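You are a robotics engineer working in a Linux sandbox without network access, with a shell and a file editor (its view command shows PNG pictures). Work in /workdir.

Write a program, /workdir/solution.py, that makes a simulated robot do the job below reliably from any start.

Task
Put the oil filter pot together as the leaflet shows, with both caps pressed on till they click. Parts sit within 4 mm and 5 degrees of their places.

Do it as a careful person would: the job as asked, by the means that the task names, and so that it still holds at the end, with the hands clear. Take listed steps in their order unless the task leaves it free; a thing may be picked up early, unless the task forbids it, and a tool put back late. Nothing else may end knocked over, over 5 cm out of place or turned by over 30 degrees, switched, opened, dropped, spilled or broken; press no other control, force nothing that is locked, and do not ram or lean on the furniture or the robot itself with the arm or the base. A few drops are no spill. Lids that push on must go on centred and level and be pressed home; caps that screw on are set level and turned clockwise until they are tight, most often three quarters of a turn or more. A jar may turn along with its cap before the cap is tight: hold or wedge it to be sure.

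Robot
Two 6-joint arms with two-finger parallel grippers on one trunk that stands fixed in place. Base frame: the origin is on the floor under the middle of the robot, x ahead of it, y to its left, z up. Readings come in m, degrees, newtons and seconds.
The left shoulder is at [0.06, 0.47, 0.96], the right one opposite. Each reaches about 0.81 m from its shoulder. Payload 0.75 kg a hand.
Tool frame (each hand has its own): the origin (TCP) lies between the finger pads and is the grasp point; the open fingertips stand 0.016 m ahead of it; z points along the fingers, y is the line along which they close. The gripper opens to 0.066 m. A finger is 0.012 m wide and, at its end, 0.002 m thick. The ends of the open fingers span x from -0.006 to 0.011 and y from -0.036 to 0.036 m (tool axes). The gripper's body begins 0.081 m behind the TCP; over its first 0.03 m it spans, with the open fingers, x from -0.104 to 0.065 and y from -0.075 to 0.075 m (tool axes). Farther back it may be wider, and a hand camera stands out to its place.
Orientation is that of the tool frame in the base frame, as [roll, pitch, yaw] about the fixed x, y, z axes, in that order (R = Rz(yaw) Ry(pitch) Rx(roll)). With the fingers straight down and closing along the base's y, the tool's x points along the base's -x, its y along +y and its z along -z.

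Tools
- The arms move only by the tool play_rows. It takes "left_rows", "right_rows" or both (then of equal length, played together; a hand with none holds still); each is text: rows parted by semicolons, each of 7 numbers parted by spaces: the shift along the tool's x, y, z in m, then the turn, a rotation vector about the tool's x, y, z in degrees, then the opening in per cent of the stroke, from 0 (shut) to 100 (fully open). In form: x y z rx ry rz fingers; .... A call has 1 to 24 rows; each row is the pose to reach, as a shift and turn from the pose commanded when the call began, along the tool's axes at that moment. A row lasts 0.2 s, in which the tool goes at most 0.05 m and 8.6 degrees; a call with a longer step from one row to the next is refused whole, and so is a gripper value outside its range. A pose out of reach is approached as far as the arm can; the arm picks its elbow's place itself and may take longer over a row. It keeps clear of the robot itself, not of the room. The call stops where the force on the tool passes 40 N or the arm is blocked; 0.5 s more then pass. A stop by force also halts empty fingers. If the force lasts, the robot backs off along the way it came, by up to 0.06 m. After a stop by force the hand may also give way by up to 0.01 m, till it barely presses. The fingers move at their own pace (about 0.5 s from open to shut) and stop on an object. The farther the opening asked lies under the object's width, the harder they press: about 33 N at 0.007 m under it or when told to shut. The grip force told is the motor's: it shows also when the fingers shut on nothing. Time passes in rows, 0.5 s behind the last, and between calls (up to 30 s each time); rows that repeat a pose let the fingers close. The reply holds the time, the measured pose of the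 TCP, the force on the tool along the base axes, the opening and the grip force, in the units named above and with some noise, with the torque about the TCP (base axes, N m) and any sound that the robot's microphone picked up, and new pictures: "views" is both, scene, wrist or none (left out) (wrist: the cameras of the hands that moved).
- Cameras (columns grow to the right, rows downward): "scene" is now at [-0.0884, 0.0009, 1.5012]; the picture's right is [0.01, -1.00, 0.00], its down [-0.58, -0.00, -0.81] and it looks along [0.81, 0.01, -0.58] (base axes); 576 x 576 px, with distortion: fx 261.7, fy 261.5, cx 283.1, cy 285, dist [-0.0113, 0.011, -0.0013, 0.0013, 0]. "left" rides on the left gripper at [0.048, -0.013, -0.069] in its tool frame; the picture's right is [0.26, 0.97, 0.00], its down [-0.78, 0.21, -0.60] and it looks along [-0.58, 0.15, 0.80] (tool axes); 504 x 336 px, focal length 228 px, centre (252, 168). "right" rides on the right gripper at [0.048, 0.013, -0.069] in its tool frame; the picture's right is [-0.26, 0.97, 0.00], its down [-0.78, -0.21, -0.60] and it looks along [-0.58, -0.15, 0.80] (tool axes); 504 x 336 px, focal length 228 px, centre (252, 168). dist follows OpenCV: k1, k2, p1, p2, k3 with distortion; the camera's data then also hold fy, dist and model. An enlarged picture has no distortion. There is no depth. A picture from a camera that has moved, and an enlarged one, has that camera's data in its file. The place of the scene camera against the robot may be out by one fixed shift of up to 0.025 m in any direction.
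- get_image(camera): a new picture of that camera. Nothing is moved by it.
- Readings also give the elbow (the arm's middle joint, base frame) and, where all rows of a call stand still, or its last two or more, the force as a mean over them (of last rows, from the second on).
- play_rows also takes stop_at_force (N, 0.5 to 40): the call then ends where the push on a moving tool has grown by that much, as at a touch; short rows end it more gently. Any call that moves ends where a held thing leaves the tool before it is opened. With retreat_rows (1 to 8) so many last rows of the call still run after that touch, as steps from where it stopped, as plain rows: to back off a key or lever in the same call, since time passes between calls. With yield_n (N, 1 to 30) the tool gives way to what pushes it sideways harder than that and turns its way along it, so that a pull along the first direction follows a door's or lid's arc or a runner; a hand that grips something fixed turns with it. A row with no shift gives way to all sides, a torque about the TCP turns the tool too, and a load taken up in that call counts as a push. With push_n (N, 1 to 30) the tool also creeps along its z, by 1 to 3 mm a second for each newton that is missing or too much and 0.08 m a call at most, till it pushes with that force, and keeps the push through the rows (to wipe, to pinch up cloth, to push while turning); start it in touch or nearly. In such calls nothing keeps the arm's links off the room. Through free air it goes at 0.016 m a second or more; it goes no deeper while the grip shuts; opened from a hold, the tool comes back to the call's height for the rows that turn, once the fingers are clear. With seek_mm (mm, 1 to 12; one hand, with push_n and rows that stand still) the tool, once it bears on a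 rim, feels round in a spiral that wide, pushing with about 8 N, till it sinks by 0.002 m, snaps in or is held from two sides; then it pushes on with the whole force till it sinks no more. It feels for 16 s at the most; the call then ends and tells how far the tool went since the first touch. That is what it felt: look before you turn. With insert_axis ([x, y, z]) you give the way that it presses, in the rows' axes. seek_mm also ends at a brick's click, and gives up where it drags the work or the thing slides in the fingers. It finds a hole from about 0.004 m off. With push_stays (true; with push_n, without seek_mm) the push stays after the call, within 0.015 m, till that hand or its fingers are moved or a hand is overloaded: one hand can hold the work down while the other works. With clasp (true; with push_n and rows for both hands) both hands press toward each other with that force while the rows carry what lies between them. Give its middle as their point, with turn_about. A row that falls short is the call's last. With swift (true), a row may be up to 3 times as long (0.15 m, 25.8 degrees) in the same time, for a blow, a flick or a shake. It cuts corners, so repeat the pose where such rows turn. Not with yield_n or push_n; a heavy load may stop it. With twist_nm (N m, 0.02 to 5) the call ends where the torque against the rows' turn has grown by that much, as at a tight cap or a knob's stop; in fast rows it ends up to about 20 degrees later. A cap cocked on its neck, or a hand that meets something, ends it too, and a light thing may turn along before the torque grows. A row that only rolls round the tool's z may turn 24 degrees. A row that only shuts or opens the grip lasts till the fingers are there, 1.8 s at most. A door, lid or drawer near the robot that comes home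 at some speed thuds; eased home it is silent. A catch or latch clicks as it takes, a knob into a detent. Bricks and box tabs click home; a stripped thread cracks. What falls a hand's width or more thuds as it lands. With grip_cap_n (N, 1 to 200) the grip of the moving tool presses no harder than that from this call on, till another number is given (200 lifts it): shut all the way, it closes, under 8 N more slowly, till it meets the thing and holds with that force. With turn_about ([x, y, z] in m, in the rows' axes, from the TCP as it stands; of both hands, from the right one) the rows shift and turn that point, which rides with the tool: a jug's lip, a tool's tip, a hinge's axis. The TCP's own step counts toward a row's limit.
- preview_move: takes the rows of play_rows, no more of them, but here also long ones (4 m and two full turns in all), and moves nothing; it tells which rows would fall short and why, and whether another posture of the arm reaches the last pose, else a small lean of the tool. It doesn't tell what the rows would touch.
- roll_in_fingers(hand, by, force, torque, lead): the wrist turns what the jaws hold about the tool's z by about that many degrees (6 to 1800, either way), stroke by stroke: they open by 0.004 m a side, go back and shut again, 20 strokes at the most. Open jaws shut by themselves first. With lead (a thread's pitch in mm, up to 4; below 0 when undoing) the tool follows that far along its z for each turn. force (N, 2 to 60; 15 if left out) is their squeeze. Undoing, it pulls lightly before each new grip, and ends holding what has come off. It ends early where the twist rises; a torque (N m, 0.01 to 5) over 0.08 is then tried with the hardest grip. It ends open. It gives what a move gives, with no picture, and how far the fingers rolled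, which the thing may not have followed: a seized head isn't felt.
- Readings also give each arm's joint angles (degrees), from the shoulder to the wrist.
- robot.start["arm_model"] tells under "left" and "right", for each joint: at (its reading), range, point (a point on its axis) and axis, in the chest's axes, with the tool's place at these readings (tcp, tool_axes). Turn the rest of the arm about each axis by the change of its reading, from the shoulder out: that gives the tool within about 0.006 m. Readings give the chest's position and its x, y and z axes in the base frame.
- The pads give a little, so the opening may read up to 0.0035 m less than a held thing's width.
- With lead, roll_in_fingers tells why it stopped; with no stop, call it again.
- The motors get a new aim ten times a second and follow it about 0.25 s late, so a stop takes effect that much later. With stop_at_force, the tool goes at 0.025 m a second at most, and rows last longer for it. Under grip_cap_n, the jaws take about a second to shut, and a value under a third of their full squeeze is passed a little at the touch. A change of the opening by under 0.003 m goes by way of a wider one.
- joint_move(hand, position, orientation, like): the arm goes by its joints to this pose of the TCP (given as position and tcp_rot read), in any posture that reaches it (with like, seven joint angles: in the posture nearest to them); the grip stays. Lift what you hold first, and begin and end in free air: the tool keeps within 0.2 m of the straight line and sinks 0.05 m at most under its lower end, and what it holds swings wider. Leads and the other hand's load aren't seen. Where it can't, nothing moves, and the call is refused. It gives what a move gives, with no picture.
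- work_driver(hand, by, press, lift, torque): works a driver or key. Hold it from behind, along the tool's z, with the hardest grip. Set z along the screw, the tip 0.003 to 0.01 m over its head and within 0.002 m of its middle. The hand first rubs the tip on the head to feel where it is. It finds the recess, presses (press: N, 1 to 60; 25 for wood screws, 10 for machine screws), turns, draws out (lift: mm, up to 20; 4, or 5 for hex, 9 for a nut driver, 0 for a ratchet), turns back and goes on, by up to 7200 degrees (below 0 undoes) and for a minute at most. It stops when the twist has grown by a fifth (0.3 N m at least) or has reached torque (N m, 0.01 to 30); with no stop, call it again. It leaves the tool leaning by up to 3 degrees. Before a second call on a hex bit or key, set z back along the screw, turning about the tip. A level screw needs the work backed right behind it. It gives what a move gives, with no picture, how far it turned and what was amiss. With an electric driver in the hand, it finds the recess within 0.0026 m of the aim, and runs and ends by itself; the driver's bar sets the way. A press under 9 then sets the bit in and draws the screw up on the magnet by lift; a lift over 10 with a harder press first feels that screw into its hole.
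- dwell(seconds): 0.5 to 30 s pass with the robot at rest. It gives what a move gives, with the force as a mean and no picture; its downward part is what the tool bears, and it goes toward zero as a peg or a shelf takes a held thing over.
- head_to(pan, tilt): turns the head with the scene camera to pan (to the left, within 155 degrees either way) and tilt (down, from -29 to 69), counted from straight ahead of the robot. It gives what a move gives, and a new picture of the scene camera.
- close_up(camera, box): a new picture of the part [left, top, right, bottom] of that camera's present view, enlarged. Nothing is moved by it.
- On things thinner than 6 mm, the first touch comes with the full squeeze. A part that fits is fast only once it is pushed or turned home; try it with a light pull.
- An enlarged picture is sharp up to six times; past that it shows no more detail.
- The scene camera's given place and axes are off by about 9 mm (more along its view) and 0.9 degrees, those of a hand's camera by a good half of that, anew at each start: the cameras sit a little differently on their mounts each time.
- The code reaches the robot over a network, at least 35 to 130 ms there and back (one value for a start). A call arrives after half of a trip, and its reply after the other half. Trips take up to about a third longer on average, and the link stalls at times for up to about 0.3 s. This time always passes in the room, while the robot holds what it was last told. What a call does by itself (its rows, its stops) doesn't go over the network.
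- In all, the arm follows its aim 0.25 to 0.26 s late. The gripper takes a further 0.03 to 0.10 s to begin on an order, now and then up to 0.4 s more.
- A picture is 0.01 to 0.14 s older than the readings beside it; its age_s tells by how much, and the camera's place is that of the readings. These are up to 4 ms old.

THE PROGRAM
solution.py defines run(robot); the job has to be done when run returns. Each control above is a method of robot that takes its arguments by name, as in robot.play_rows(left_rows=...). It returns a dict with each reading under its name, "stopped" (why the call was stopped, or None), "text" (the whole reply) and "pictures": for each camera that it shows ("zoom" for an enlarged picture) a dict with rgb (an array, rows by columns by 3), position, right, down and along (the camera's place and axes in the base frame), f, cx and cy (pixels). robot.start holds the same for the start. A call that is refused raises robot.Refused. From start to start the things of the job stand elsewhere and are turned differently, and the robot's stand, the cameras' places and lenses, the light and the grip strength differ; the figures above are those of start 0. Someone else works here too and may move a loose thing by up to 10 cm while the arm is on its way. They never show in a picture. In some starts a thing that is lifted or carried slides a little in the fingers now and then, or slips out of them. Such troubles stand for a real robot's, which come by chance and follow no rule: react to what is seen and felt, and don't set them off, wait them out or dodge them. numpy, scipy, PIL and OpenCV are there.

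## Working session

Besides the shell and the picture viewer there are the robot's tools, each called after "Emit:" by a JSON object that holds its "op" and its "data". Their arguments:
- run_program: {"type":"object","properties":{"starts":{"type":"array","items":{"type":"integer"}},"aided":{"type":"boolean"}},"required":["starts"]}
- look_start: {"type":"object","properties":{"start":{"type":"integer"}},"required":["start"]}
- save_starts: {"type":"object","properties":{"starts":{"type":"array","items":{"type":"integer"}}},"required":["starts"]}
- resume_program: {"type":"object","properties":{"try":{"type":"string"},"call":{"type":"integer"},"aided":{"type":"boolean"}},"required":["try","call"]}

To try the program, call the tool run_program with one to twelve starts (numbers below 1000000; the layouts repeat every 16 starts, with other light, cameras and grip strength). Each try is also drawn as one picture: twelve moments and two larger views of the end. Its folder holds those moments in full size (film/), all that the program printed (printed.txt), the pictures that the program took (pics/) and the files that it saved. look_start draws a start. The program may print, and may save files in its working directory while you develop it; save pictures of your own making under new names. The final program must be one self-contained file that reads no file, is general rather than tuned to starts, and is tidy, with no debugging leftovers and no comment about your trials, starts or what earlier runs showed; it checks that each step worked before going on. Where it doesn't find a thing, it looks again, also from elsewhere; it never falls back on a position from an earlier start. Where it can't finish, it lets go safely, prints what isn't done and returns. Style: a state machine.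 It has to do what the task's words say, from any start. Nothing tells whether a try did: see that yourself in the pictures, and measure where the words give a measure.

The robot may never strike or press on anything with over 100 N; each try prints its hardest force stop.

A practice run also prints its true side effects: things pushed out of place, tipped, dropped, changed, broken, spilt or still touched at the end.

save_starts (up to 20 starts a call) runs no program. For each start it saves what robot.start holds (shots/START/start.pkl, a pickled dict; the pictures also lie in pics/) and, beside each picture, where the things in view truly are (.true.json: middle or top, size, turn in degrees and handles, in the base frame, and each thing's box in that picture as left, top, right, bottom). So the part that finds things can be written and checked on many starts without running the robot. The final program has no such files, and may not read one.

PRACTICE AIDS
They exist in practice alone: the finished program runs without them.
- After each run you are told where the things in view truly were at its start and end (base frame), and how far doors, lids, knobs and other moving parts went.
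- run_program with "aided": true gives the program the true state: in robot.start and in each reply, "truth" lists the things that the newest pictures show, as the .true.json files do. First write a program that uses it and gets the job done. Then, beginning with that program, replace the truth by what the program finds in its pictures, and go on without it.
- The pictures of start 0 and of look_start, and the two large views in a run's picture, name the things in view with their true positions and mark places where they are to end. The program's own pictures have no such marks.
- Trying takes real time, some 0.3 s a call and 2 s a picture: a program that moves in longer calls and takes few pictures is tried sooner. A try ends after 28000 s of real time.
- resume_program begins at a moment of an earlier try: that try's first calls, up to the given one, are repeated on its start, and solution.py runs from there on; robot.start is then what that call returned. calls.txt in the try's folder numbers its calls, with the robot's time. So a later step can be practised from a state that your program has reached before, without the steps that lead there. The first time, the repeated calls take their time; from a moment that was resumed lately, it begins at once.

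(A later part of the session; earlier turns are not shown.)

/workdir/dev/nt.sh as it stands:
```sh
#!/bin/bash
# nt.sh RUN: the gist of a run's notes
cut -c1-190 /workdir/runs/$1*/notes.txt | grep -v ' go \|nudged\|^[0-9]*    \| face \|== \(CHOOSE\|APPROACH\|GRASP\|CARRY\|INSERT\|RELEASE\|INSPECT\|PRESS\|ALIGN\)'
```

```bash
cd /workdir/dev; ./nt.sh 023
```

```text
0 == CALIBRATE 0s cpu 1
6 == SURVEY 13s cpu 1
25 spout 304 0.39 -0.03
25 votes support disc 5 1.48
25 votes felt ring 9 0.81
25 votes cartridge 5 1.11
25 votes clamp cap 9 0.34
25 votes spout cap 4 1.21
25 {'pot': [493.0, 127.0, 926.0], 'strainer': [544.0, -101.0, 926.0], 'bowl': [502.0, 564.0, 926.0], 'lid': [494.0, -288.0, 926.0], 'support disc': [458.0, 314.0, 929.0], 'felt ring': [634.0
25 == SEARCH 74s cpu 26
25 search clamp cap left 0.62 0.78 [0.64 0.13 0.94]
29 closely left clamp cap [-1.5  2.2  1.7  2.2  1.2]
29 PLAN support disc left False 4.6 lean 0 [568. 457. 926.]
31 closely left support disc [-0.2 -1.7 -2.5  0.9 -0.7]
35 down False [-0.5  0.1  2.8] 0.0526 True
36 == SET_DOWN 144s cpu 44
39 set down False [ 0.7  0.1 -1. ] 0.0526
41 PLAN cartridge left False 5.0 lean 5 [609. 516. 926.]
44 closely left cartridge [ 1.6 -0.9 -1.  -1.5  1.2]
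48 down False [0.3 0.  2.9] 0.0515 True
49 == SET_DOWN 188s cpu 48
54 set down True [ 0.1  0.6 -1.7] 0.0515
56 PLAN spout cap left False 8.1 lean 5 [488. 438. 926.]
59 closely left spout cap [-2.7  0.4  0.4  1.3  2.7]
63 down False [ 0.2 -0.3  0.8] 0.022 True
64 == SET_DOWN 248s cpu 53
67 set down True [1.1 0.2 1.2] 0.022
69 PLAN pot left False 0.5 lean 15 [509. 302. 926.]
71 closely left pot [-2.6 -2.5  0.7 -0.6  0.4]
76 down False [-0.5  0.3  0.9] 0.0029 True
76 == SLIDE_POT 281s cpu 57
77 slid None [-1.7 -4.1  4.8] 0.0029
78 slid [-1.4 -1.9  0.9] 0.0029
80 == SEARCH 304s cpu 57
80 search pot left 0.77 0.9 [0.54 0.27 1.05]
82 search pot left 0.77 0.89 [0.55 0.27 1.05]
83 search pot left 0.72 0.97 [0.56 0.11 1.05]
86 closely left pot [-3.1 -3.3  1.7 -0.8  0.4]
88 spout 302 0.26 -0.07
88 PLAN pot left False 0.1 lean 0 [509. 302. 926.]
90 closely left pot [10.8  5.3 -1.3 -0.7 -0.9]
90 PLAN pot left False 0.1 lean 0 [509. 302. 926.]
92 closely left pot [-0.1  0.4  0.3 -0.   0. ]
96 down False [-0.6 -0.8  3.6] 0.0029 True
96 == SLIDE_POT 370s cpu 71
97 slid None [-2.4 -2.5  4.6] 0.0032
98 slid [-0. -3. -1.] 0.0029
100 == SEARCH 379s cpu 71
100 search pot left 0.78 0.87 [0.54 0.27 1.05]
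102 search pot left 0.78 0.89 [0.55 0.27 1.05]
103 search pot left 0.72 0.97 [0.56 0.11 1.05]
106 closely left pot [-0.9 -0.6 -0.  -0.3  0.3]
108 spout 312 0.21 -0.07
108 PLAN pot left False 0.1 lean 0 [509. 302. 926.]
110 closely left pot [10.4  5.5 -1.3 -0.5 -0.9]
110 PLAN clamp cap left False 14.5 lean 45 [485. 158. 926.]
113 closely left clamp cap [-3.  -3.3 -4.5  0.1  0.6]
120 down False [ 0.6 -0.2 -3.3] 0.0328 True
121 == SET_DOWN 456s cpu 90
124 set down False [ 2.3 -0.8  1.5] 0.0328
126 PLAN pot left False 0.1 lean 0 [509. 302. 926.]
128 closely left pot [ 0.4 -1.8  0.3 -0.3  0.1]
133 down False [-0.9 -0.  -2. ] 0.0022 True
133 == SLIDE_POT 501s cpu 95
134 slid None [2.3 0.3 3.3] 0.0022
135 slid [-1.3  0.5 -0.1] 0.0022
137 == SEARCH 516s cpu 95
137 search pot left 0.77 0.88 [0.54 0.27 1.05]
140 closely left pot [-0.3  3.6  2.2  0.9 -0.3]
142 spout 298 0.11 0.02
142 PLAN bowl left True 1.5 lean 5 [511. 303. 985.]
144 closely left bowl [ 1.9  3.2  0.2 -0.1 -0. ]
148 down False [0.7 0.1 2. ] 0.0112 True
153 measured [0, 0, 1] [ 22.1 -11.1   0. ] 157.8 1.7
157 measured [0, 0, 1] [-1.2  2.3 -0. ] 131.0 1.0
158 inserted False 57.9 56.5 [6.0, -1.8, 0.9] [-0.1 -0.9  0. ] False
163 measured [0, 0, 1] [ 0.8  0.9 -0. ] 58.5 0.4
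163 SITS bowl False False
163 PLAN bowl left True 1.5 lean 5 [511. 303. 985.]
165 closely left bowl [0.9 0.2 0.6 0.3 0.2]
169 down False [-0.3  0.6  3.4] 0.0112 True
173 measured [0, 0, 1] [ 22.6 -13.2   0. ] 157.9 0.5
177 measured [0, 0, 1] [-0.9  2.5 -0. ] 132.0 0.8
178 inserted False 57.1 56.5 [6.6, -3.4, 1.0] [-1.3 -0.7 -0. ] False
183 measured [0, 0, 1] [ 0.2  1.6 -0. ] 58.7 0.4
183 SITS bowl False False
183 PLAN bowl left True 1.5 lean 5 [511. 303. 985.]
185 closely left bowl [ 0.7 -0.1  0.6  0.2  0.1]
190 down False [ 0.1 -0.5  2.1] 0.0112 True
194 measured [0, 0, 1] [ 21.9 -12.2   0.3] 158.7 0.4
198 measured [0, 0, 1] [ 0.4  2.1 -0. ] 131.4 0.6
199 inserted True 79.8 56.5 [-2.3, 1.4, -3.8] [-0.8 -1.6  0. ] False
200 inserted False 57.0 56.5 [4.5, -1.4, 2.5] [-1.2 -1.4  0. ] False
205 measured [0, 0, 1] [1.4 0.  0. ] 58.8 0.4
205 SITS bowl False False
205 PLAN bowl left True 1.5 lean 5 [511. 303. 985.]
207 closely left bowl [0.3 0.4 0.1 0.4 0.3]
212 down False [-0.5 -0.4 -2.2] 0.0112 True
216 measured [0, 0, 1] [ 21.8 -13.3  -0. ] 157.7 0.5
220 measured [0, 0, 1] [-0.3  2.1 -0. ] 130.3 0.8
221 inserted False 57.2 56.5 [6.8, -2.3, 0.3] [-1.  -0.4 -0. ] False
226 measured [0, 0, 1] [-0.4  1.7 -0. ] 58.6 0.3
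226 SITS bowl False False
226 PLAN bowl left True 1.5 lean 5 [511. 303. 985.]
228 closely left bowl [0.5 0.2 0.8 0.2 0.3]
233 down False [-0.7  0.6 -0.5] 0.0112 True
237 measured [0, 0, 1] [ 22.3 -12.8   0. ] 157.6 0.4
241 measured [0, 0, 1] [ 0.7  1.7 -0. ] 130.3 0.9
242 inserted False 57.5 56.5 [6.2, -1.3, 0.6] [-0.9 -1.   0. ] False
247 measured [0, 0, 1] [ 0.3  1.5 -0. ] 58.6 0.4
247 SITS bowl False False
247 PLAN bowl left True 1.5 lean 5 [511. 303. 985.]
249 closely left bowl [ 0.6 -0.   0.7  0.3  0.2]
253 down False [0.1 0.  3.6] 0.0112 True
257 measured [0, 0, 1] [ 22.3 -13.2   0. ] 158.8 0.2
261 measured [0, 0, 1] [-1.3  2.9 -0. ] 134.5 0.5
262 inserted False 55.4 56.5 [6.6, -1.4, 1.9] [-1.2 -0.9  0. ] False
267 measured [0, 0, 1] [ 0.9  1.2 -0. ] 58.7 0.3
267 SITS bowl False False
267 PLAN bowl left True 1.5 lean 5 [511. 303. 985.]
269 closely left bowl [0.6 0.1 0.5 0.3 0.2]
274 down False [ 0.4  0.7 -0. ] 0.0112 True
278 measured [0, 0, 1] [ 22.3 -13.2   0. ] 157.6 0.5
282 measured [0, 0, 1] [-0.4  2.3 -0. ] 130.5 0.8
283 inserted False 58.2 56.5 [7.4, -2.3, -0.5] [-0.7 -0.8  0. ] False
288 measured [0, 0, 1] [ 0.8  1.5 -0. ] 58.7 0.3
288 SITS bowl False False
288 PLAN bowl left True 1.5 lean 5 [511. 303. 985.]
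290 closely left bowl [0.6 0.2 0.5 0.3 0.2]
295 down False [0.6 0.1 0.1] 0.0112 True
299 measured [0, 0, 1] [ 22.9 -14.    0. ] 156.5 0.6
303 measured [0, 0, 1] [-0.9  1.8 -0. ] 130.1 0.7
304 inserted True 78.1 56.5 [-5.0, 1.8, -4.7] [-0.9 -0.8  0. ] False
305 inserted True 54.9 56.5 [-2.5, 1.8, -1.8] [-0.5 -1.3  0. ] False
310 measured [0, 0, 1] [1.4 0.4 0. ] 58.6 0.4
310 SITS bowl False False
310 PLAN bowl left True 1.5 lean 5 [511. 303. 985.]
312 closely left bowl [0.6 0.3 0.3 0.3 0.3]
316 down False [-0.1 -0.8  3.2] 0.0112 True
320 measured [0, 0, 1] [ 20.  -13.2   0.3] 157.3 0.6
324 measured [0, 0, 1] [ 0.   2.4 -0. ] 130.3 0.6
325 inserted True 79.9 56.5 [-0.2, 0.0, 0.5] [-1.4 -0.2 -0. ] False
326 inserted True 80.5 56.5 [-1.0, 1.2, 0.2] [-1.7 -0.1 -0. ] False
331 measured [0, 0, 1] [-0.6  0.7 -0. ] 58.7 0.3
331 SITS bowl False False
331 PLAN bowl left True 1.5 lean 5 [511. 303. 985.]
333 closely left bowl False
335 closely left bowl [2.3 2.4 3.  0.3 0.2]
341 down False [-0.7 -0.9  1.1] 0.0112 True
345 measured [0, 0, 1] [ 21.2 -13.4   0. ] 155.3 0.3
349 measured [0, 0, 1] [1.2 0.3 0. ] 130.2 1.2
350 inserted False 57.9 56.5 [6.1, -2.7, 0.7] [-0.8 -1.   0. ] False
355 measured [0, 0, 1] [ 0.2  1.2 -0. ] 58.4 0.3
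355 SITS bowl False False
355 PLAN bowl left True 1.5 lean 5 [511. 303. 985.]
357 closely left bowl [0.6 0.1 0.6 0.2 0.1]
362 down False [-0.1 -0.3  0.8] 0.0112 True
366 measured [0, 0, 1] [ 19.4 -12.4   0.3] 158.7 0.4
370 measured [0, 0, 1] [ 0.4  1.5 -0. ] 130.1 0.7
371 inserted False 57.9 56.5 [6.3, -1.8, 0.6] [-0.9 -1.6  0. ] False
376 measured [0, 0, 1] [ 1.3 -0.5  0. ] 58.2 0.3
376 SITS bowl True False
376 PLAN support disc left True 3.4 lean 5 [ 508.  302. 1016.]
379 closely left support disc [-0.1 -1.8 -1.3 -0.4 -0.2]
383 down False [-0.1  0.3  1.5] 0.0518 True
387 measured [0, 1] [-0.6  1.7 -0. ] 143.4 0.6
390 measured [0, 1] [0.  0.4 0. ] 113.5 0.7
391 inserted False 89.1 89.4 [6.6, -3.2, 1.2] [0.4 0.5 0. ] False
395 measured [0, 1] [ 0.8  0.7 -0. ] 59.7 1.2
395 SITS support disc True False
395 PLAN felt ring left True 6.1 lean 30 [ 506.  303. 1029.]
397 closely left felt ring [ 0.2  0.6 -3.8 -0.2  2.3]
402 down False [-0.4 -0.1 -1.6] 0.0518 True
405 measured [0, 1] [2.  1.2 0. ] 143.8 0.9
408 measured [0, 1] [-0.7 -0.1 -0. ] 114.8 0.3
409 inserted False 101.2 101.7 [1.5, 0.5, 1.9] [-0.7 -1.   0. ] False
413 measured [0, 1] [-0.4 -0.4 -0. ] 68.8 0.4
413 SITS felt ring True False
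413 PLAN cartridge left True 2.9 lean 5 [ 508.  304. 1020.]
416 closely left cartridge [ 0.7 -1.8 -2.2 -1.2 -1.9]
421 down False [ 1.7  0.5 -0.7] 0.0529 True
425 measured [0, 1] [-0.4  1.  -0. ] 147.0 5.1
428 measured [0, 1] [ 0.1 -0.8  0. ] 111.9 4.0
432 measured [0, 1] [-0.4 -0.5  0. ] 112.0 1.8
433 inserted True 105.7 94.3 [6.6, -2.2, 2.4] [-1.1 -1.1  0. ] False
434 inserted False 90.9 94.3 [7.8, -2.7, 1.6] [ 0.6 -1.   0. ] False
438 measured [0, 1] [ 0.2  0.8 -0. ] 78.1 1.2
438 SITS cartridge True False
438 PLAN clamp cap left True 1.0 lean 0 [ 505.  304. 1026.]
441 closely left clamp cap [ 2.   0.7  0.1 -0.8 -0.5]
446 down False [ 0.8 -0.1 -0.5] 0.0328 True
449 measured [0, 1] [ 1.6 -0.5 -0. ] 144.4 1.2
452 measured [0, 1] [-0.5 -0.2  0. ] 113.3 0.6
453 inserted False 99.7 94 [5.6, -3.0, 5.1] [-0.  -0.6  0. ] False
454 push 9 99.4 [5.0, -1.9, 11.4] [-0.1 -0.6  0. ] False
455 HEARD snap
455 push 12 98.5 [5.2, -2.6, 12.6] [-0.  -0.4  0. ] True
456 eased 98.5 [3.5, -1.4, 12.6] True
460 measured [0, 1] [ 0.7 -0.7 -0. ] 99.2 0.1
460 SITS clamp cap True True
460 PLAN strainer right False 4.7 lean 30 [504.  -3. 926.]
462 closely right strainer [0.2 1.6 1.8 0.9 0. ]
468 down False [-0.2 -0.5 -2.5] 0.0126 True
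469 == SET_DOWN 1384s cpu 157
472 set down True [1.7 1.  2.2] 0.0126
474 PLAN strainer left True 2.2 lean 30 [ 505.  304. 1043.]
477 closely left strainer [-1.  -3.8  0.9 -0.6  0. ]
481 down False [-0.1 -0.8  3.4] 0.0126 True
486 measured [0, 0, 1] [ 29.9 -15.   -0. ] 159.8 0.8
491 measured [0, 0, 1] [-0.2 -0.3 -0. ] 134.9 0.3
492 inserted False 115.6 115 [5.4, -1.0, 1.7] [-0.2 -0.4 -0. ] False
497 measured [0, 0, 1] [0.4 0.  0. ] 114.3 0.2
497 SITS strainer True False
497 PLAN lid right False 5.8 lean 25 [504. -43. 926.]
499 closely right lid [ 3.4 -0.   0.3  0.3 -0.5]
505 down False [-0.2  0.1 -0.6] 0.0288 True
506 == SET_DOWN 1481s cpu 161
509 set down False [ 1.3 -0.6  1.4] 0.0288
511 PLAN lid left True 3.7 lean 40 [ 507.  306. 1053.]
514 closely left lid [-0.9 -2.6  0.3 -0.9 -0.1]
521 down False [-0.3  0.3 -3.6] 0.0284 True
526 measured [0, 0, 1] [ 28.7 -15.3   0.1] 164.2 0.6
531 measured [0, 0, 1] [1.  1.9 0. ] 138.7 1.1
539 measured [0, 0, 1] [-1.8 -0.5  0. ] 138.3 0.8
543 measured [0, 0, 1] [-0.1  0.2  0. ] 138.3 0.3
544 inserted False 126.0 124.4 [3.6, -0.1, 0.5] [1.3 1.3 0. ] False
553 measured [0, 0, 1] [ 0.2 -0.6 -0. ] 122.2 0.3
553 SITS lid True False
553 PLAN spout cap left True 6.1 lean 45 [ 557.  214. 1031.]
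555 closely left spout cap [ 0.4  1.3 -2.9 -0.1 -1.2]
559 down False [-0.2 -0.9  2.3] 0.022 True
566 measured [0, 0, 1] [-3.7  2.7 -0.1] 153.5 1.3
570 measured [0, 1, 0, 1] [-1.8 -4.8  0. ] 121.9 0.9
576 measured [0, 1, 0, 1] [-1.7 -1.7  0. ] 121.7 0.3
581 measured [0, 0, 1] [ 1.7  1.4 -0. ] 119.1 1.2
588 measured [0, 0, 1] [-0.2  0.5 -0. ] 119.4 1.4
589 inserted True 113.0 99 [3.8, -4.9, 1.6] [-0.1  1.1 -0. ] False
590 inserted False 106.4 99 [3.5, -3.3, 6.4] [-0.1  0.7 -0. ] False
591 inserted False 106.1 99 [4.1, -4.9, 8.9] [-0.2  0.5 -0. ] False
592 HEARD snap
592 push 9 105.5 [0.7, -3.8, 11.7] [ 0.4  1.1 -0. ] True
593 eased 105.5 [1.7, -0.7, 7.6] True
598 measured [0, 0, 1] [ 0.2  0.5 -0. ] 105.1 0.9
598 SITS spout cap True True
598 == WITHDRAW 1736s cpu 174
600 END None
```

```bash
cd /workdir && wc -l src/*.py && cat src/80_job.py
```

```text
   147 src/10_geometry.py
   200 src/20_shapes.py
    39 src/25_leaflet.py
   197 src/30_vision.py
   209 src/40_arm.py
    60 src/45_hand.py
   179 src/50_finding.py
   267 src/55_scene.py
   108 src/60_routes.py
   330 src/70_plans.py
   551 src/80_job.py
  2287 total


# ---------------------------------------------------------------- the job

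# Tool poses as x, y, z, azimuth and lean: where each hand waits, and from where it first looks over the board.
PARKED = {'left': (0.34, 0.50, 1.30, -15, 65), 'right': (0.30, -0.36, 1.32, 20, 65)}
SURVEY = {'left': [(0.34, 0.30, 1.18, -90, 30), (0.48, 0.31, 1.15, -80, 10), (0.42, 0.42, 1.17, -90, 0),
                   (0.39, 0.37, 1.16, 50, -10), (0.47, 0.38, 1.19, 100, -20)],
          'right': [(0.28, -0.23, 1.18, 20, 15), (0.32, -0.23, 1.2, 0, 15), (0.32, -0.15, 1.14, 70, 0),
                    (0.41, -0.17, 1.14, 80, 15)]}
# How often a state may be entered for one part.
PATIENCE = 24


class State(Enum):
    CALIBRATE = auto()
    SURVEY = auto()
    CHOOSE = auto()
    SEARCH = auto()
    APPROACH = auto()
    GRASP = auto()
    SLIDE_POT = auto()
    SET_DOWN = auto()
    CARRY = auto()
    ALIGN = auto()
    INSERT = auto()
    PRESS = auto()
    RELEASE = auto()
    INSPECT = auto()
    RECOVER = auto()
    GIVE_UP = auto()
    WITHDRAW = auto()
    DONE = auto()


def stance(x, y, z, azimuth, lean):
    return frame((x, y, z), tool_rotation(azimuth, lean))


def rim_points(name, pose, rims=None):
    """Points just outside a part's rims."""
    return np.vstack([apply(pose, circle(radius + 0.002, height + 0.002, 12)) for radius, height in SHAPES[name].rims[:rims]])


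class Job:
    """The state machine. Each state is a method of that name, which gives the next state.

    plan is the carry at hand, host the pose of its seat as the working hand sees it, and watching the hands that look on.
    refuted lists the places where a part was looked for in vain.
    """

    def __init__(self, robot):
        self.link = Link(robot)
        self.hands = [Hand(self.link, side) for side in ('left', 'right')]
        self.scene = Scene(self.hands)
        self.plan = self.host = self.pot_goal = self.trouble = None
        self.watching, self.seat_sighting, self.refuted, self.counts = [], [], [], Counter()

    def step(self, state):
        try:
            if self.count(state) > PATIENCE:
                raise Trouble(f'the step {state.name} did not work in {PATIENCE} tries')
            return getattr(self, state.name.lower())()
        except Dropped:
            return State.WITHDRAW if self.trouble else State.RECOVER
        except Trouble as trouble:
            print(f'Trouble: {trouble}.')
            self.trouble = trouble
            return {State.GIVE_UP: State.WITHDRAW, State.WITHDRAW: State.DONE}.get(state, State.GIVE_UP)

    def count(self, event):
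        """Count an event, and tell how often it has happened since the last part was fitted."""
        self.counts[event, len(self.scene.fitted)] += 1
        return self.counts[event, len(self.scene.fitted)]

    # -- moving and looking

    def go(self, hand, goal):
        """Bring a hand to a pose by a free way, and check that it got there."""
        scene, plan = self.scene, self.plan
        for _ in range(3):
            corners, spare = route(scene, hand, goal, self.obstacles(hand), plan if hand.holding else None)
            note('go', hand.side, corners and len(corners), round(spare * 1000) if corners else None)
            if spare < -0.025:
                break
            stopped = hand.swing(corners)
            if separation(hand.pose, goal)[0] < 0.02:
                return
            note('short', stopped, self.link.readings['text'][-300:])
            if stopped:
                hand.slide(raised(hand.pose, 0.05))
        raise Trouble(f'the {hand.side} hand finds no free way')

    def obstacles(self, hand):
        scene, plan = self.scene, self.plan
        if self.link.holds:
            scene.put(plan.name, plan.part)
        return scene.others(plan.name if hand.holding else None) + scene.partner(hand).bodies

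    def make_room(self, hand, goal, *beyond):
        """Park the other hand if it is near this one's way to a pose, or near the poses beyond."""
        scene, partner, load = self.scene, self.scene.partner(hand), self.plan if hand.holding else None
        if not partner.holding and separation(partner.pose, stance(*PARKED[partner.side]))[0] > 0.05:
            way = [blend(hand.pose, goal, share) for share in (0.25, 0.5, 0.75, 1)] + list(beyond)
            rooms = [clearance(scene, hand, way, STROKE, bodies, load) for bodies in (partner.bodies, [])]
            if (rooms[0] < np.minimum(rooms[1], 0.015)).any():
                self.go(partner, stance(*PARKED[partner.side]))

    def travel(self, hand, goal, *beyond):
        self.make_room(hand, goal, *beyond)
        self.go(hand, goal)

    def face(self, hand, points, handy, taken=()):
        """Bring a free hand to where it sees these points well."""
        self.obstacles(hand)
        merit, tool, seen = viewpoint(self.scene, hand, points, np.ones(len(points)), handy, taken)
        note('face', hand.side, round(merit, 2), seen is not None and seen.mean().round(2))
        hand.opening = STROKE
        if tool is not None and separation(tool, hand.pose)[0] > 0.002:
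            self.travel(hand, tool)

    def look(self, hand, points=None):
        view = hand.look(points)
        view.bystanders = self.scene.partner(hand).bodies
        return view

    def look_closely(self, hand, name, pose):
        """The pose of a part that is expected at about this one, from an enlarged picture; None if it isn't there."""
        shape = SHAPES[name]
        view = self.look(hand, np.vstack([apply(pose, circle(shape.radius + 0.018, z, 12)) for z in (0, shape.height)]))
        found = self.scene.pinpoint(view, name, pose)
        note('closely', hand.side, name, found is not None and ((pose_vector(found) - pose_vector(pose)) * [1e3, 1e3, 1e3, 1, 1]).round(1))
        sketch(view, name, Fit(pose if found is None else found), [])
        return found

    def check_spout(self, hand, view):
        """See how the pot is turned, from this view and from one that shows what it hides."""
        scene = self.scene
        around = apply(scene.poses['pot'], circle(SPOUT_OUT * MM, 0.09, 36))
        hidden = around[~unhidden(view, around, scene.before(view))]
        self.face(hand, np.vstack([around, hidden, hidden]), raised(hand.pose, 0.03))
        scene.find_spout([view, self.look(hand)], 0.05)

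    # -- the part and its seat

    @property
    def seat(self):
        return SEATS[self.plan.name]

    def on_axis(self, height):
        """The point on the seat's axis at a height in mm above the pot's foot."""
        return apply(self.host, UP * (height - home_height(self.seat.host)) * MM)

    def height_of(self, part):
        return apply(inverse(self.host), part[:3, 3])[2] / MM + home_height(self.seat.host)

    def offset_of(self, part):
        """The shift that brings a part's foot onto the seat's axis."""
        return self.on_axis(self.height_of(part)) - part[:3, 3]

    def misfit_of(self, part):
        """How far a part is off the seat's axis, in mm and in degrees."""
        return np.linalg.norm(self.offset_of(part)) / MM, angle_between(part[:3, 2], self.host[:3, 2])

    def over_seat(self, height):
        """The tool's pose that holds the part level on its seat's axis at this height."""
        part = self.plan.part
        return self.plan.tool_for(frame(self.on_axis(height), turn_onto(part[:3, 2], self.host[:3, 2]) @ part[:3, :3]))

    def measure(self, part, error):
        """See where a part and its seat are. Gives the part's pose, or None, and whether the seat was seen.

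        A hand that only looks on stands still, so what it saw of the seat holds when the part comes to hide that.
        """
        plan, scene = self.plan, self.scene
        names, expected, sightings = (plan.name, self.seat.host), [part, self.host], []
        for hand in self.watching:
            foreign, poses = hand is not plan.hand, [part, self.host]
            view = self.look(hand, np.vstack([rim_points(*pair) for pair in zip(names, poses)]))
            for index, name in enumerate(names):
                others = scene.before(view, *names, 'pot') + [(SHAPES[names[1 - index]], poses[1 - index])]
                others += [(BODIES['pot'], scene.poses['pot'])] * ('pot' not in names)
                fit = refine(view, BODIES[name], poses[index], error + 0.005 * foreign, (5, 1.5)[index], others)
                if index == 0 and fit.support < 0.6 and plan.hand.holding:
                    fit = max([fit] + [refine(view, BODIES[name], pose, 0.012, 6, others) for pose in plan.swivels()],
                              key=lambda fit: fit.support * (fit.seen > 0.2))
                note('  ', hand.side, name, 'sup %.2f %.2f seen %.2f' % (fit.support, fit.least, fit.seen), ((pose_vector(fit.pose) - pose_vector(expected[index])) * [1e3, 1e3, 1e3, 1, 1]).round(1))
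                sketch(view, name, fit, others)
                if fit.support < 0.55 or fit.least < 0.2 or fit.seen < 0.16:
                    continue
                sighting = index, SHAPES[name].radius, view.eye, fit, foreign
                if foreign and index:
                    self.seat_sighting = [sighting]
                    continue
                sightings.append(sighting)
                if foreign:
                    poses = [fit.pose, shifted(self.host, (fit.pose - part)[:3, 3])]
                elif not index:
                    part = poses[0] = fit.pose
        seen = [index for index, *_ in sightings + self.seat_sighting]
        part, self.host = combine(expected, [[0.01] * 3 + [10, 10], [error] * 3 + [0.7, 0.7]], sightings + self.seat_sighting)
        note('measured', seen, (self.offset_of(part) * 1000).round(1), round(self.height_of(part), 1), round(self.misfit_of(part)[1], 1))
        return part if 0 in seen else None, 1 in seen

    def call_observer(self):
        """Bring the other hand to where it sees the part and its seat."""
        plan, observer = self.plan, self.scene.partner(self.plan.hand)
        worker = hand_shape(round(HANDLING[plan.name].opening))
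        taken = [(worker, plan.tool_for(plan.goal)), (worker, raised(plan.hand.pose, 0.02)),
                 (SHAPES[plan.name], frame(self.on_axis(self.seat.entry + HEADROOM)))]
        self.face(observer, np.vstack([rim_points(plan.name, plan.part, 2), rim_points(self.seat.host, self.host, 2),
                                       rim_points(self.seat.host, self.host, 1)]), observer.pose, taken)
        self.watching, self.seat_sighting = [plan.hand, observer], []

    def centre(self, within):
        """Nudge the held part to within some mm of its seat's axis."""
        plan = self.plan
        for _ in range(6):
            if self.misfit_of(plan.part)[0] < within:
                break
            plan.hand.nudge(plan.part[:3, 3], 0.8 * self.offset_of(plan.part))
            note('nudged', (self.offset_of(plan.part) * 1000).round(1), round(self.height_of(plan.part), 1))

    def lose(self, name):
        self.scene.lost.add(name)
        return State.CHOOSE

    # -- the states

    def calibrate(self):
        """Find how each camera sits on its hand."""
        for hand in self.hands:
            for swerve in (0, -25, 25):
                x, y, z, azimuth, lean = PARKED[hand.side]
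                hand.swing([hand.joints_for(stance(x, y, z, azimuth + swerve, lean - abs(swerve)))])
                if hand.find_fingers(hand.look(), False) and hand.find_fingers(hand.close_up([102, 30, 402, 230]), True):
                    break
            else:
                raise Trouble(f"the {hand.side} camera doesn't show the fingers")
        return State.SURVEY

    def survey(self):
        """Look over the board, calibrate the arms, and find the parts."""
        scene, views = self.scene, self.scene.surveyed
        for shift in ((0, 0, 0), (0.03, -0.05, 0.01), (-0.03, 0.05, 0.03)):
            for hand in self.hands:
                for spot in SURVEY[hand.side]:
                    hand.swing([lifted(hand, shifted(stance(*spot), shift), 0)])
                    views.append(hand.look())
            scene.find_large(views)
            if all(name in scene.poses for name in LARGE):
                break
        if 'pot' not in scene.poses:
            raise Trouble("the pot isn't to be seen")
        scene.find_spout(views)
        scene.find_board(views)
        scene.learn_colours(views)
        for name in SMALL:
            scene.find_small(views, name)
        scene.lost.update(name for name in SEATS if name not in scene.poses)
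        note({name: (pose[:3, 3] * 1000).round().tolist() for name, pose in scene.poses.items()}, scene.lost)
        return State.CHOOSE

    def choose(self):
        """Decide what to carry next, and where to."""
        scene = self.scene
        if scene.lost:
            return State.SEARCH
        if not scene.pending:
            return State.WITHDRAW
        name, plan = scene.pending[0], None
        if self.link.holds:
            plan = plan_held(scene, self.plan) or plan_set_aside(scene, self.plan)
        elif not scene.fitted and self.counts['pot moved', 0] < 4:
            plan, self.pot_goal = plan_ahead(scene, self.pot_goal)
        plan = plan or plan_part(scene, name, 5 if self.count('planned') < 4 else AWKWARD)
        if not plan:
            raise Trouble(f'there is no way to bring the {name} to its place')
        self.plan = plan
        note('PLAN', plan.name, plan.hand.side, plan.final, round(plan.cost, 1), 'lean', round(180 - tilt_of(plan.in_hand)), (plan.goal[:3, 3] * 1000).round())
        if self.link.holds:
            return State.CARRY if plan.final else State.SET_DOWN
        return State.APPROACH

    def search(self):
        """Look for a lost part, first near where it was and then everywhere, till a close look confirms it."""
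        scene = self.scene
        name = next(name for name in SHAPES if name in scene.lost)
        shown = scene.crown if name == 'pot' else name
        spots = np.vstack([feet for _, feet in scene.resting_places(shown, 0.03)][:1]) + UP * (SHAPES[shown].height + 0.004)
        chances = scene.chances(name, spots)
        for _ in range(6 if self.link.holds else 14):
            apart = np.linalg.norm(spots[:, None] - spots, axis=2)
            near = apart[((apart < 0.1) @ chances).argmax()] < 0.16
            choices = [(*viewpoint(scene, hand, spots[near], chances[near], hand.pose), hand)
                       for hand in self.hands if not hand.holding]
            merit, tool, seen, hand = max(choices, key=lambda choice: choice[0])
            chances[near] *= 0.7
            if tool is None:
                continue
            chances[np.flatnonzero(near)[seen]] *= 0.2
            note('search', name, hand.side, round(merit, 2), seen.mean().round(2), np.average(spots[near], 0).round(2))
            hand.opening = STROKE
            if separation(tool, hand.pose)[0] > 0.002:
                self.travel(hand, tool)
            view = self.look(hand)
            fits = [fit for fit in scene.recognise(view, shown)
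                    if all(other != name or level_distance(fit.pose, pose) > 0.012 for other, pose in self.refuted)]
            for fit in fits[:2]:
                found = self.look_closely(hand, shown, fit.pose)
                if found is not None:
                    scene.put(name, found @ frame(-UP * home_height(shown) * MM) if name == 'pot' else found)
                    if name == 'pot':
                        self.check_spout(hand, view)
                    return State.CHOOSE
        if self.refuted:
            self.refuted.clear()
            return State.SEARCH
        if not self.link.holds:
            raise Trouble(f"the {name} isn't to be found")
        self.plan = plan_set_aside(scene, self.plan)
        return State.SET_DOWN

    def approach(self):
        """Bring the open hand over the part, and check that the part lies as was thought."""
        plan, scene = self.plan, self.scene
        hand, name = plan.hand, plan.name
        hand.opening = STROKE
        self.travel(hand, backed_off(plan.tool_for(plan.start), name), plan.tool_for(plan.start))
        found = self.look_closely(hand, name, plan.start)
        if found is None:
            scene.lost.add(name)
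            self.face(hand, rim_points(name, plan.start, 1), raised(hand.pose, 0.08))
            found = self.look_closely(hand, name, plan.start)
        if found is None:
            self.refuted.append((name, plan.start))
            return State.SEARCH
        scene.put(name, found)
        distance, angle = separation(found, plan.start)
        if distance > 0.008 or angle > 6:
            return State.CHOOSE
        plan.start, pick = found, plan.tool_for(found)
        if separation(hand.pose, backed_off(pick, name))[0] > 0.02:
            self.travel(hand, backed_off(pick, name), pick)
        return State.GRASP

    def grasp(self):
        """Go down round the part, grip it, and lift it."""
        plan = self.plan
        hand, name, handling, pick = plan.hand, plan.name, HANDLING[plan.name], plan.tool_for(plan.start)
        hand.opening = handling.opening * MM
        hand.settle(backed_off(pick, name, 0.8), 2 * MM, 3)
        hand.slide(backed_off(pick, name, 0.5))
        stopped = hand.slide(raised(pick, 0.003), 0.025, stop_at_force=12)
        if not stopped or separation(hand.pose, pick)[0] < 0.008:
            hand.settle(pick, 1.2 * MM, 3)
            hand.grip(handling.width * MM)
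        note('down', bool(stopped), ((hand.pose - pick)[:3, 3] * 1000).round(1), hand.gap, hand.holding)
        if not hand.holding:
            hand.open(handling.opening * MM)
            hand.slide(backed_off(pick, name))
            return self.lose(name)
        centred = plan.in_hand[1, 3]
        plan.in_hand = inverse(hand.pose) @ plan.start
        plan.in_hand[1, 3] = centred
        if name == 'pot':
            return State.SLIDE_POT
        seated = level_distance(plan.start, seat_pose(self.scene.poses['pot'], name)) < 0.03
        top = seat_pose(self.scene.poses['pot'], name, self.seat.entry + HEADROOM)[2, 3] if seated else 0
        hand.slide(raised(hand.pose, max(0.025, top - plan.start[2, 3])))
        return State.CARRY if plan.final else State.SET_DOWN

    def slide_pot(self):
        """Slide the pot along the board, which goes on bearing some of its weight, and then see where it stands."""
        plan = self.plan
        hand, goal = plan.hand, plan.tool_for(plan.goal)
        self.count('pot moved')
        self.make_room(hand, goal)
        stopped = hand.slide(raised(goal, 0.012), 0.05)
        note('slid', stopped, ((hand.pose - goal)[:3, 3] * 1000).round(1), hand.gap)
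        hand.slide(shifted(hand.pose, (goal - hand.pose)[:3, 3] * [not stopped, not stopped, 1] - UP * 0.008), 0.03)
        note('slid', ((hand.pose - goal)[:3, 3] * 1000).round(1), hand.gap)
        self.scene.put('pot', shifted(plan.goal, (plan.part - plan.goal)[:3, 3] * [1, 1, 0]))
        hand.open(HANDLING['pot'].opening * MM)
        hand.slide(backed_off(hand.pose, 'pot'))
        return self.lose('pot')

    def set_down(self):
        """Put the part down on the board."""
        plan = self.plan
        hand, down = plan.hand, plan.tool_for(plan.goal)
        self.travel(hand, raised(down, 0.025), down)
        hand.slide(raised(down, 0.012))
        stopped = hand.slide(raised(down, -0.004), 0.025, stop_at_force=7)
        note('set down', bool(stopped), ((hand.pose - down)[:3, 3] * 1000).round(1), hand.gap)
        self.scene.put(plan.name, shifted(plan.goal, (plan.part - plan.goal)[:3, 3] * [1, 1, 0]))
        hand.open(HANDLING[plan.name].opening * MM)
        hand.slide(backed_off(hand.pose, plan.name))
        return State.CHOOSE

    def carry(self):
        """Bring the part over its seat. The other hand looks on where the part hides its seat or has little play."""
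        plan, pot = self.plan, self.scene.poses['pot']
        self.host = seat_pose(pot, plan.name, home_height(self.seat.host))
        self.watching, self.seat_sighting, self.link.sounds = [plan.hand], [], []
        down = plan.tool_for(plan.goal)
        aside = shifted(down, unit((plan.hand.shoulder - down[:3, 3]) * [1, 1, 0]) * 0.03 * (plan.name in LARGE))
        waiting = [raised(aside, (self.seat.entry + HEADROOM + extra - self.height_of(plan.goal)) * MM) for extra in (12, 6, 0)]
        self.travel(plan.hand, next((tool for tool in waiting if plan.hand.leeway(tool) > 0), waiting[-1]), down)
        if plan.name in LARGE or self.seat.play < 3:
            self.call_observer()
        return State.ALIGN

    def align(self):
        """Measure how the part lies in the hand and over its seat, and correct till it is level and centred just above."""
        plan, seat, hand = self.plan, self.seat, self.plan.hand
        for turn_ in range(6):
            part, host_seen = self.measure(plan.part, 0.004 if turn_ else 0.009)
            if part is None or not (host_seen or turn_):
                return self.unseen(part)
            slid = separation(part, plan.part)
            plan.in_hand = inverse(hand.pose) @ part
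            if slid[0] > 0.008 or slid[1] > 8:
                return State.CHOOSE
            (off, tilt), above = self.misfit_of(part), self.height_of(part) - seat.entry
            if above < 11 and off < seat.play * (0.4 + 0.1 * turn_) and tilt < 2.5 + turn_ / 2:
                return State.INSERT
            if above > 10 or off > 5 or tilt > 2.5:
                for height in (13, 6):
                    hand.slide(self.over_seat(seat.entry + height))
            self.centre(0.3 * seat.play)
        hand.slide(self.over_seat(seat.entry + HEADROOM))
        return State.ALIGN

    def unseen(self, part):
        """What to do when the held part, or else its seat, didn't show."""
        plan = self.plan
        if len(self.watching) == 1:
            self.call_observer()
            return State.ALIGN
        if part is not None:
            return self.lose('pot')
        self.plan = plan_relay(self.scene, self.scene, plan.name, [plan.hold]) or plan_set_aside(self.scene, plan)
        return State.SET_DOWN

    def insert(self):
        """Lower the part onto its seat, and feel that it goes on.

        The joints' friction can set off a stop on force, so a stop only counts once the part sinks no further.
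        """
        plan, seat, hand = self.plan, self.seat, self.plan.hand
        depth = self.height_of(plan.goal) if seat.release else seat.home + (-3 if plan.name in CAPS else 1)
        for _ in range(5):
            before, way = self.height_of(plan.part), self.on_axis(depth) - plan.part[:3, 3]
            stopped = hand.slide(shifted(hand.pose, way if before > seat.entry - 8 else way * UP), 0.02, stop_at_force=7)
            note('inserted', bool(stopped), round(self.height_of(plan.part), 1), round(depth, 1), self.link.readings[hand.side + '_ft_force'], (self.offset_of(plan.part) * 1000).round(1), self.link.clicked)
            if not max(depth, seat.home) + 3.5 < self.height_of(plan.part) < before - 1.5:
                break
        if self.height_of(plan.part) > max(seat.entry - 3.5, depth + 4):
            hand.slide(raised(hand.pose, (seat.entry + 12 - self.height_of(plan.part)) * MM))
            return State.ALIGN
        if plan.name in ('strainer', 'lid'):
            self.centre(0.5)
        return State.PRESS if plan.name in CAPS else State.RELEASE

    def press(self):
        """Press a cap, harder and harder, till it clicks."""
        plan, seat, hand = self.plan, self.seat, self.plan.hand
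        for force in (9, 12, 15, 18, 22):
            if self.link.clicked or self.height_of(plan.part) < seat.home - 4:
                break
            hand.push(-UP, force, 1.6)
            note('push', force, round(self.height_of(plan.part), 1), self.link.readings[hand.side + '_ft_force'], (self.offset_of(plan.part) * 1000).round(1), self.link.clicked)
        hand.push(-UP, 2, 1.6)
        note('eased', round(self.height_of(plan.part), 1), self.link.readings[hand.side + '_ft_force'], self.link.clicked)
        if self.link.clicked:
            return State.RELEASE
        hand.slide(raised(hand.pose, (seat.entry + HEADROOM - self.height_of(plan.part)) * MM))
        return State.ALIGN

    def release(self):
        """Let go, and rise clear of the part."""
        plan, hand = self.plan, self.plan.hand
        hand.open(HANDLING[plan.name].opening * MM)
        hand.slide(raised(hand.pose, (self.seat.entry + HEADROOM + 10 - self.height_of(plan.part)) * MM))
        return State.INSPECT

    def inspect(self):
        """Check that the part sits in its place. One that lies amiss is picked up again."""
        plan, seat, scene = self.plan, self.seat, self.scene
        home = frame(self.on_axis(seat.home), self.host[:3, :3])
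        scene.put(plan.name, home)
        plan.hand.open()
        part, _ = self.measure(home, 0.005)
        if part is None:
            self.watching, self.seat_sighting = [plan.hand], []
            self.face(plan.hand, rim_points(plan.name, home, 1), raised(plan.hand.pose, 0.05))
            part, _ = self.measure(home, 0.009)
        if part is None:
            sits = plan.name in CAPS and self.link.clicked
        else:
            (off, tilt), high = self.misfit_of(part), self.height_of(part) - seat.home
            sits = off < 4 and high < 8 and tilt < 8 if plan.name in SMALL else off < 8 and high < 2.8 and tilt < 2.2
            sits &= self.link.clicked or plan.name not in CAPS
            scene.put(plan.name, part)
        note('SITS', plan.name, sits, self.link.clicked)
        if not sits:
            return self.lose(plan.name) if part is None else State.CHOOSE
        if seat.host != 'spout':
            scene.put('pot', shifted(scene.poses['pot'], (self.on_axis(0) - scene.place('pot')) * [1, 1, 0]))
        scene.fit(plan.name)
        return State.CHOOSE

    def recover(self):
        """After a part has slipped out: see whether it fell into place, else look for it below where it was lost."""
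        plan, scene = self.plan, self.scene
        hand, part = plan.hand, plan.part
        note('DROPPED', plan.name, (part[:3, 3] * 1000).round(), self.link.readings['stopped'], self.link.sounds)
        hand.open(HANDLING[plan.name].opening * MM)
        if plan.final and level_distance(part, plan.goal) < 0.015:
            hand.slide(raised(hand.pose, max(self.seat.entry + HEADROOM + 10 - self.height_of(part), 0) * MM))
            return State.INSPECT
        hand.slide(raised(hand.pose, 0.03))
        scene.put(plan.name, frame((*part[:2, 3], BOARD_Z)))
        return self.lose(plan.name)

    def give_up(self):
        """Put down what a hand still holds."""
        if self.link.holds and self.plan.name == 'pot':
            self.plan.hand.open(HANDLING['pot'].opening * MM)
        elif self.link.holds:
            self.plan = plan_set_aside(self.scene, self.plan)
            self.set_down()
        return State.WITHDRAW

    def withdraw(self):
        """Take the hands clear, and tell what isn't done."""
        if self.scene.pending:
            print('Not done:', ', '.join(self.scene.pending) + ' not in place.')
        else:
            print('Done: all parts are in place, and both caps have clicked.')
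        for hand in self.hands if self.scene.board is not None else ():
            if not hand.holding:
                self.go(hand, stance(*PARKED[hand.side]))
        return State.DONE


def run(robot):
    job, state = Job(robot), State.CALIBRATE
    while state is not State.DONE:
        state = job.step(state)
```

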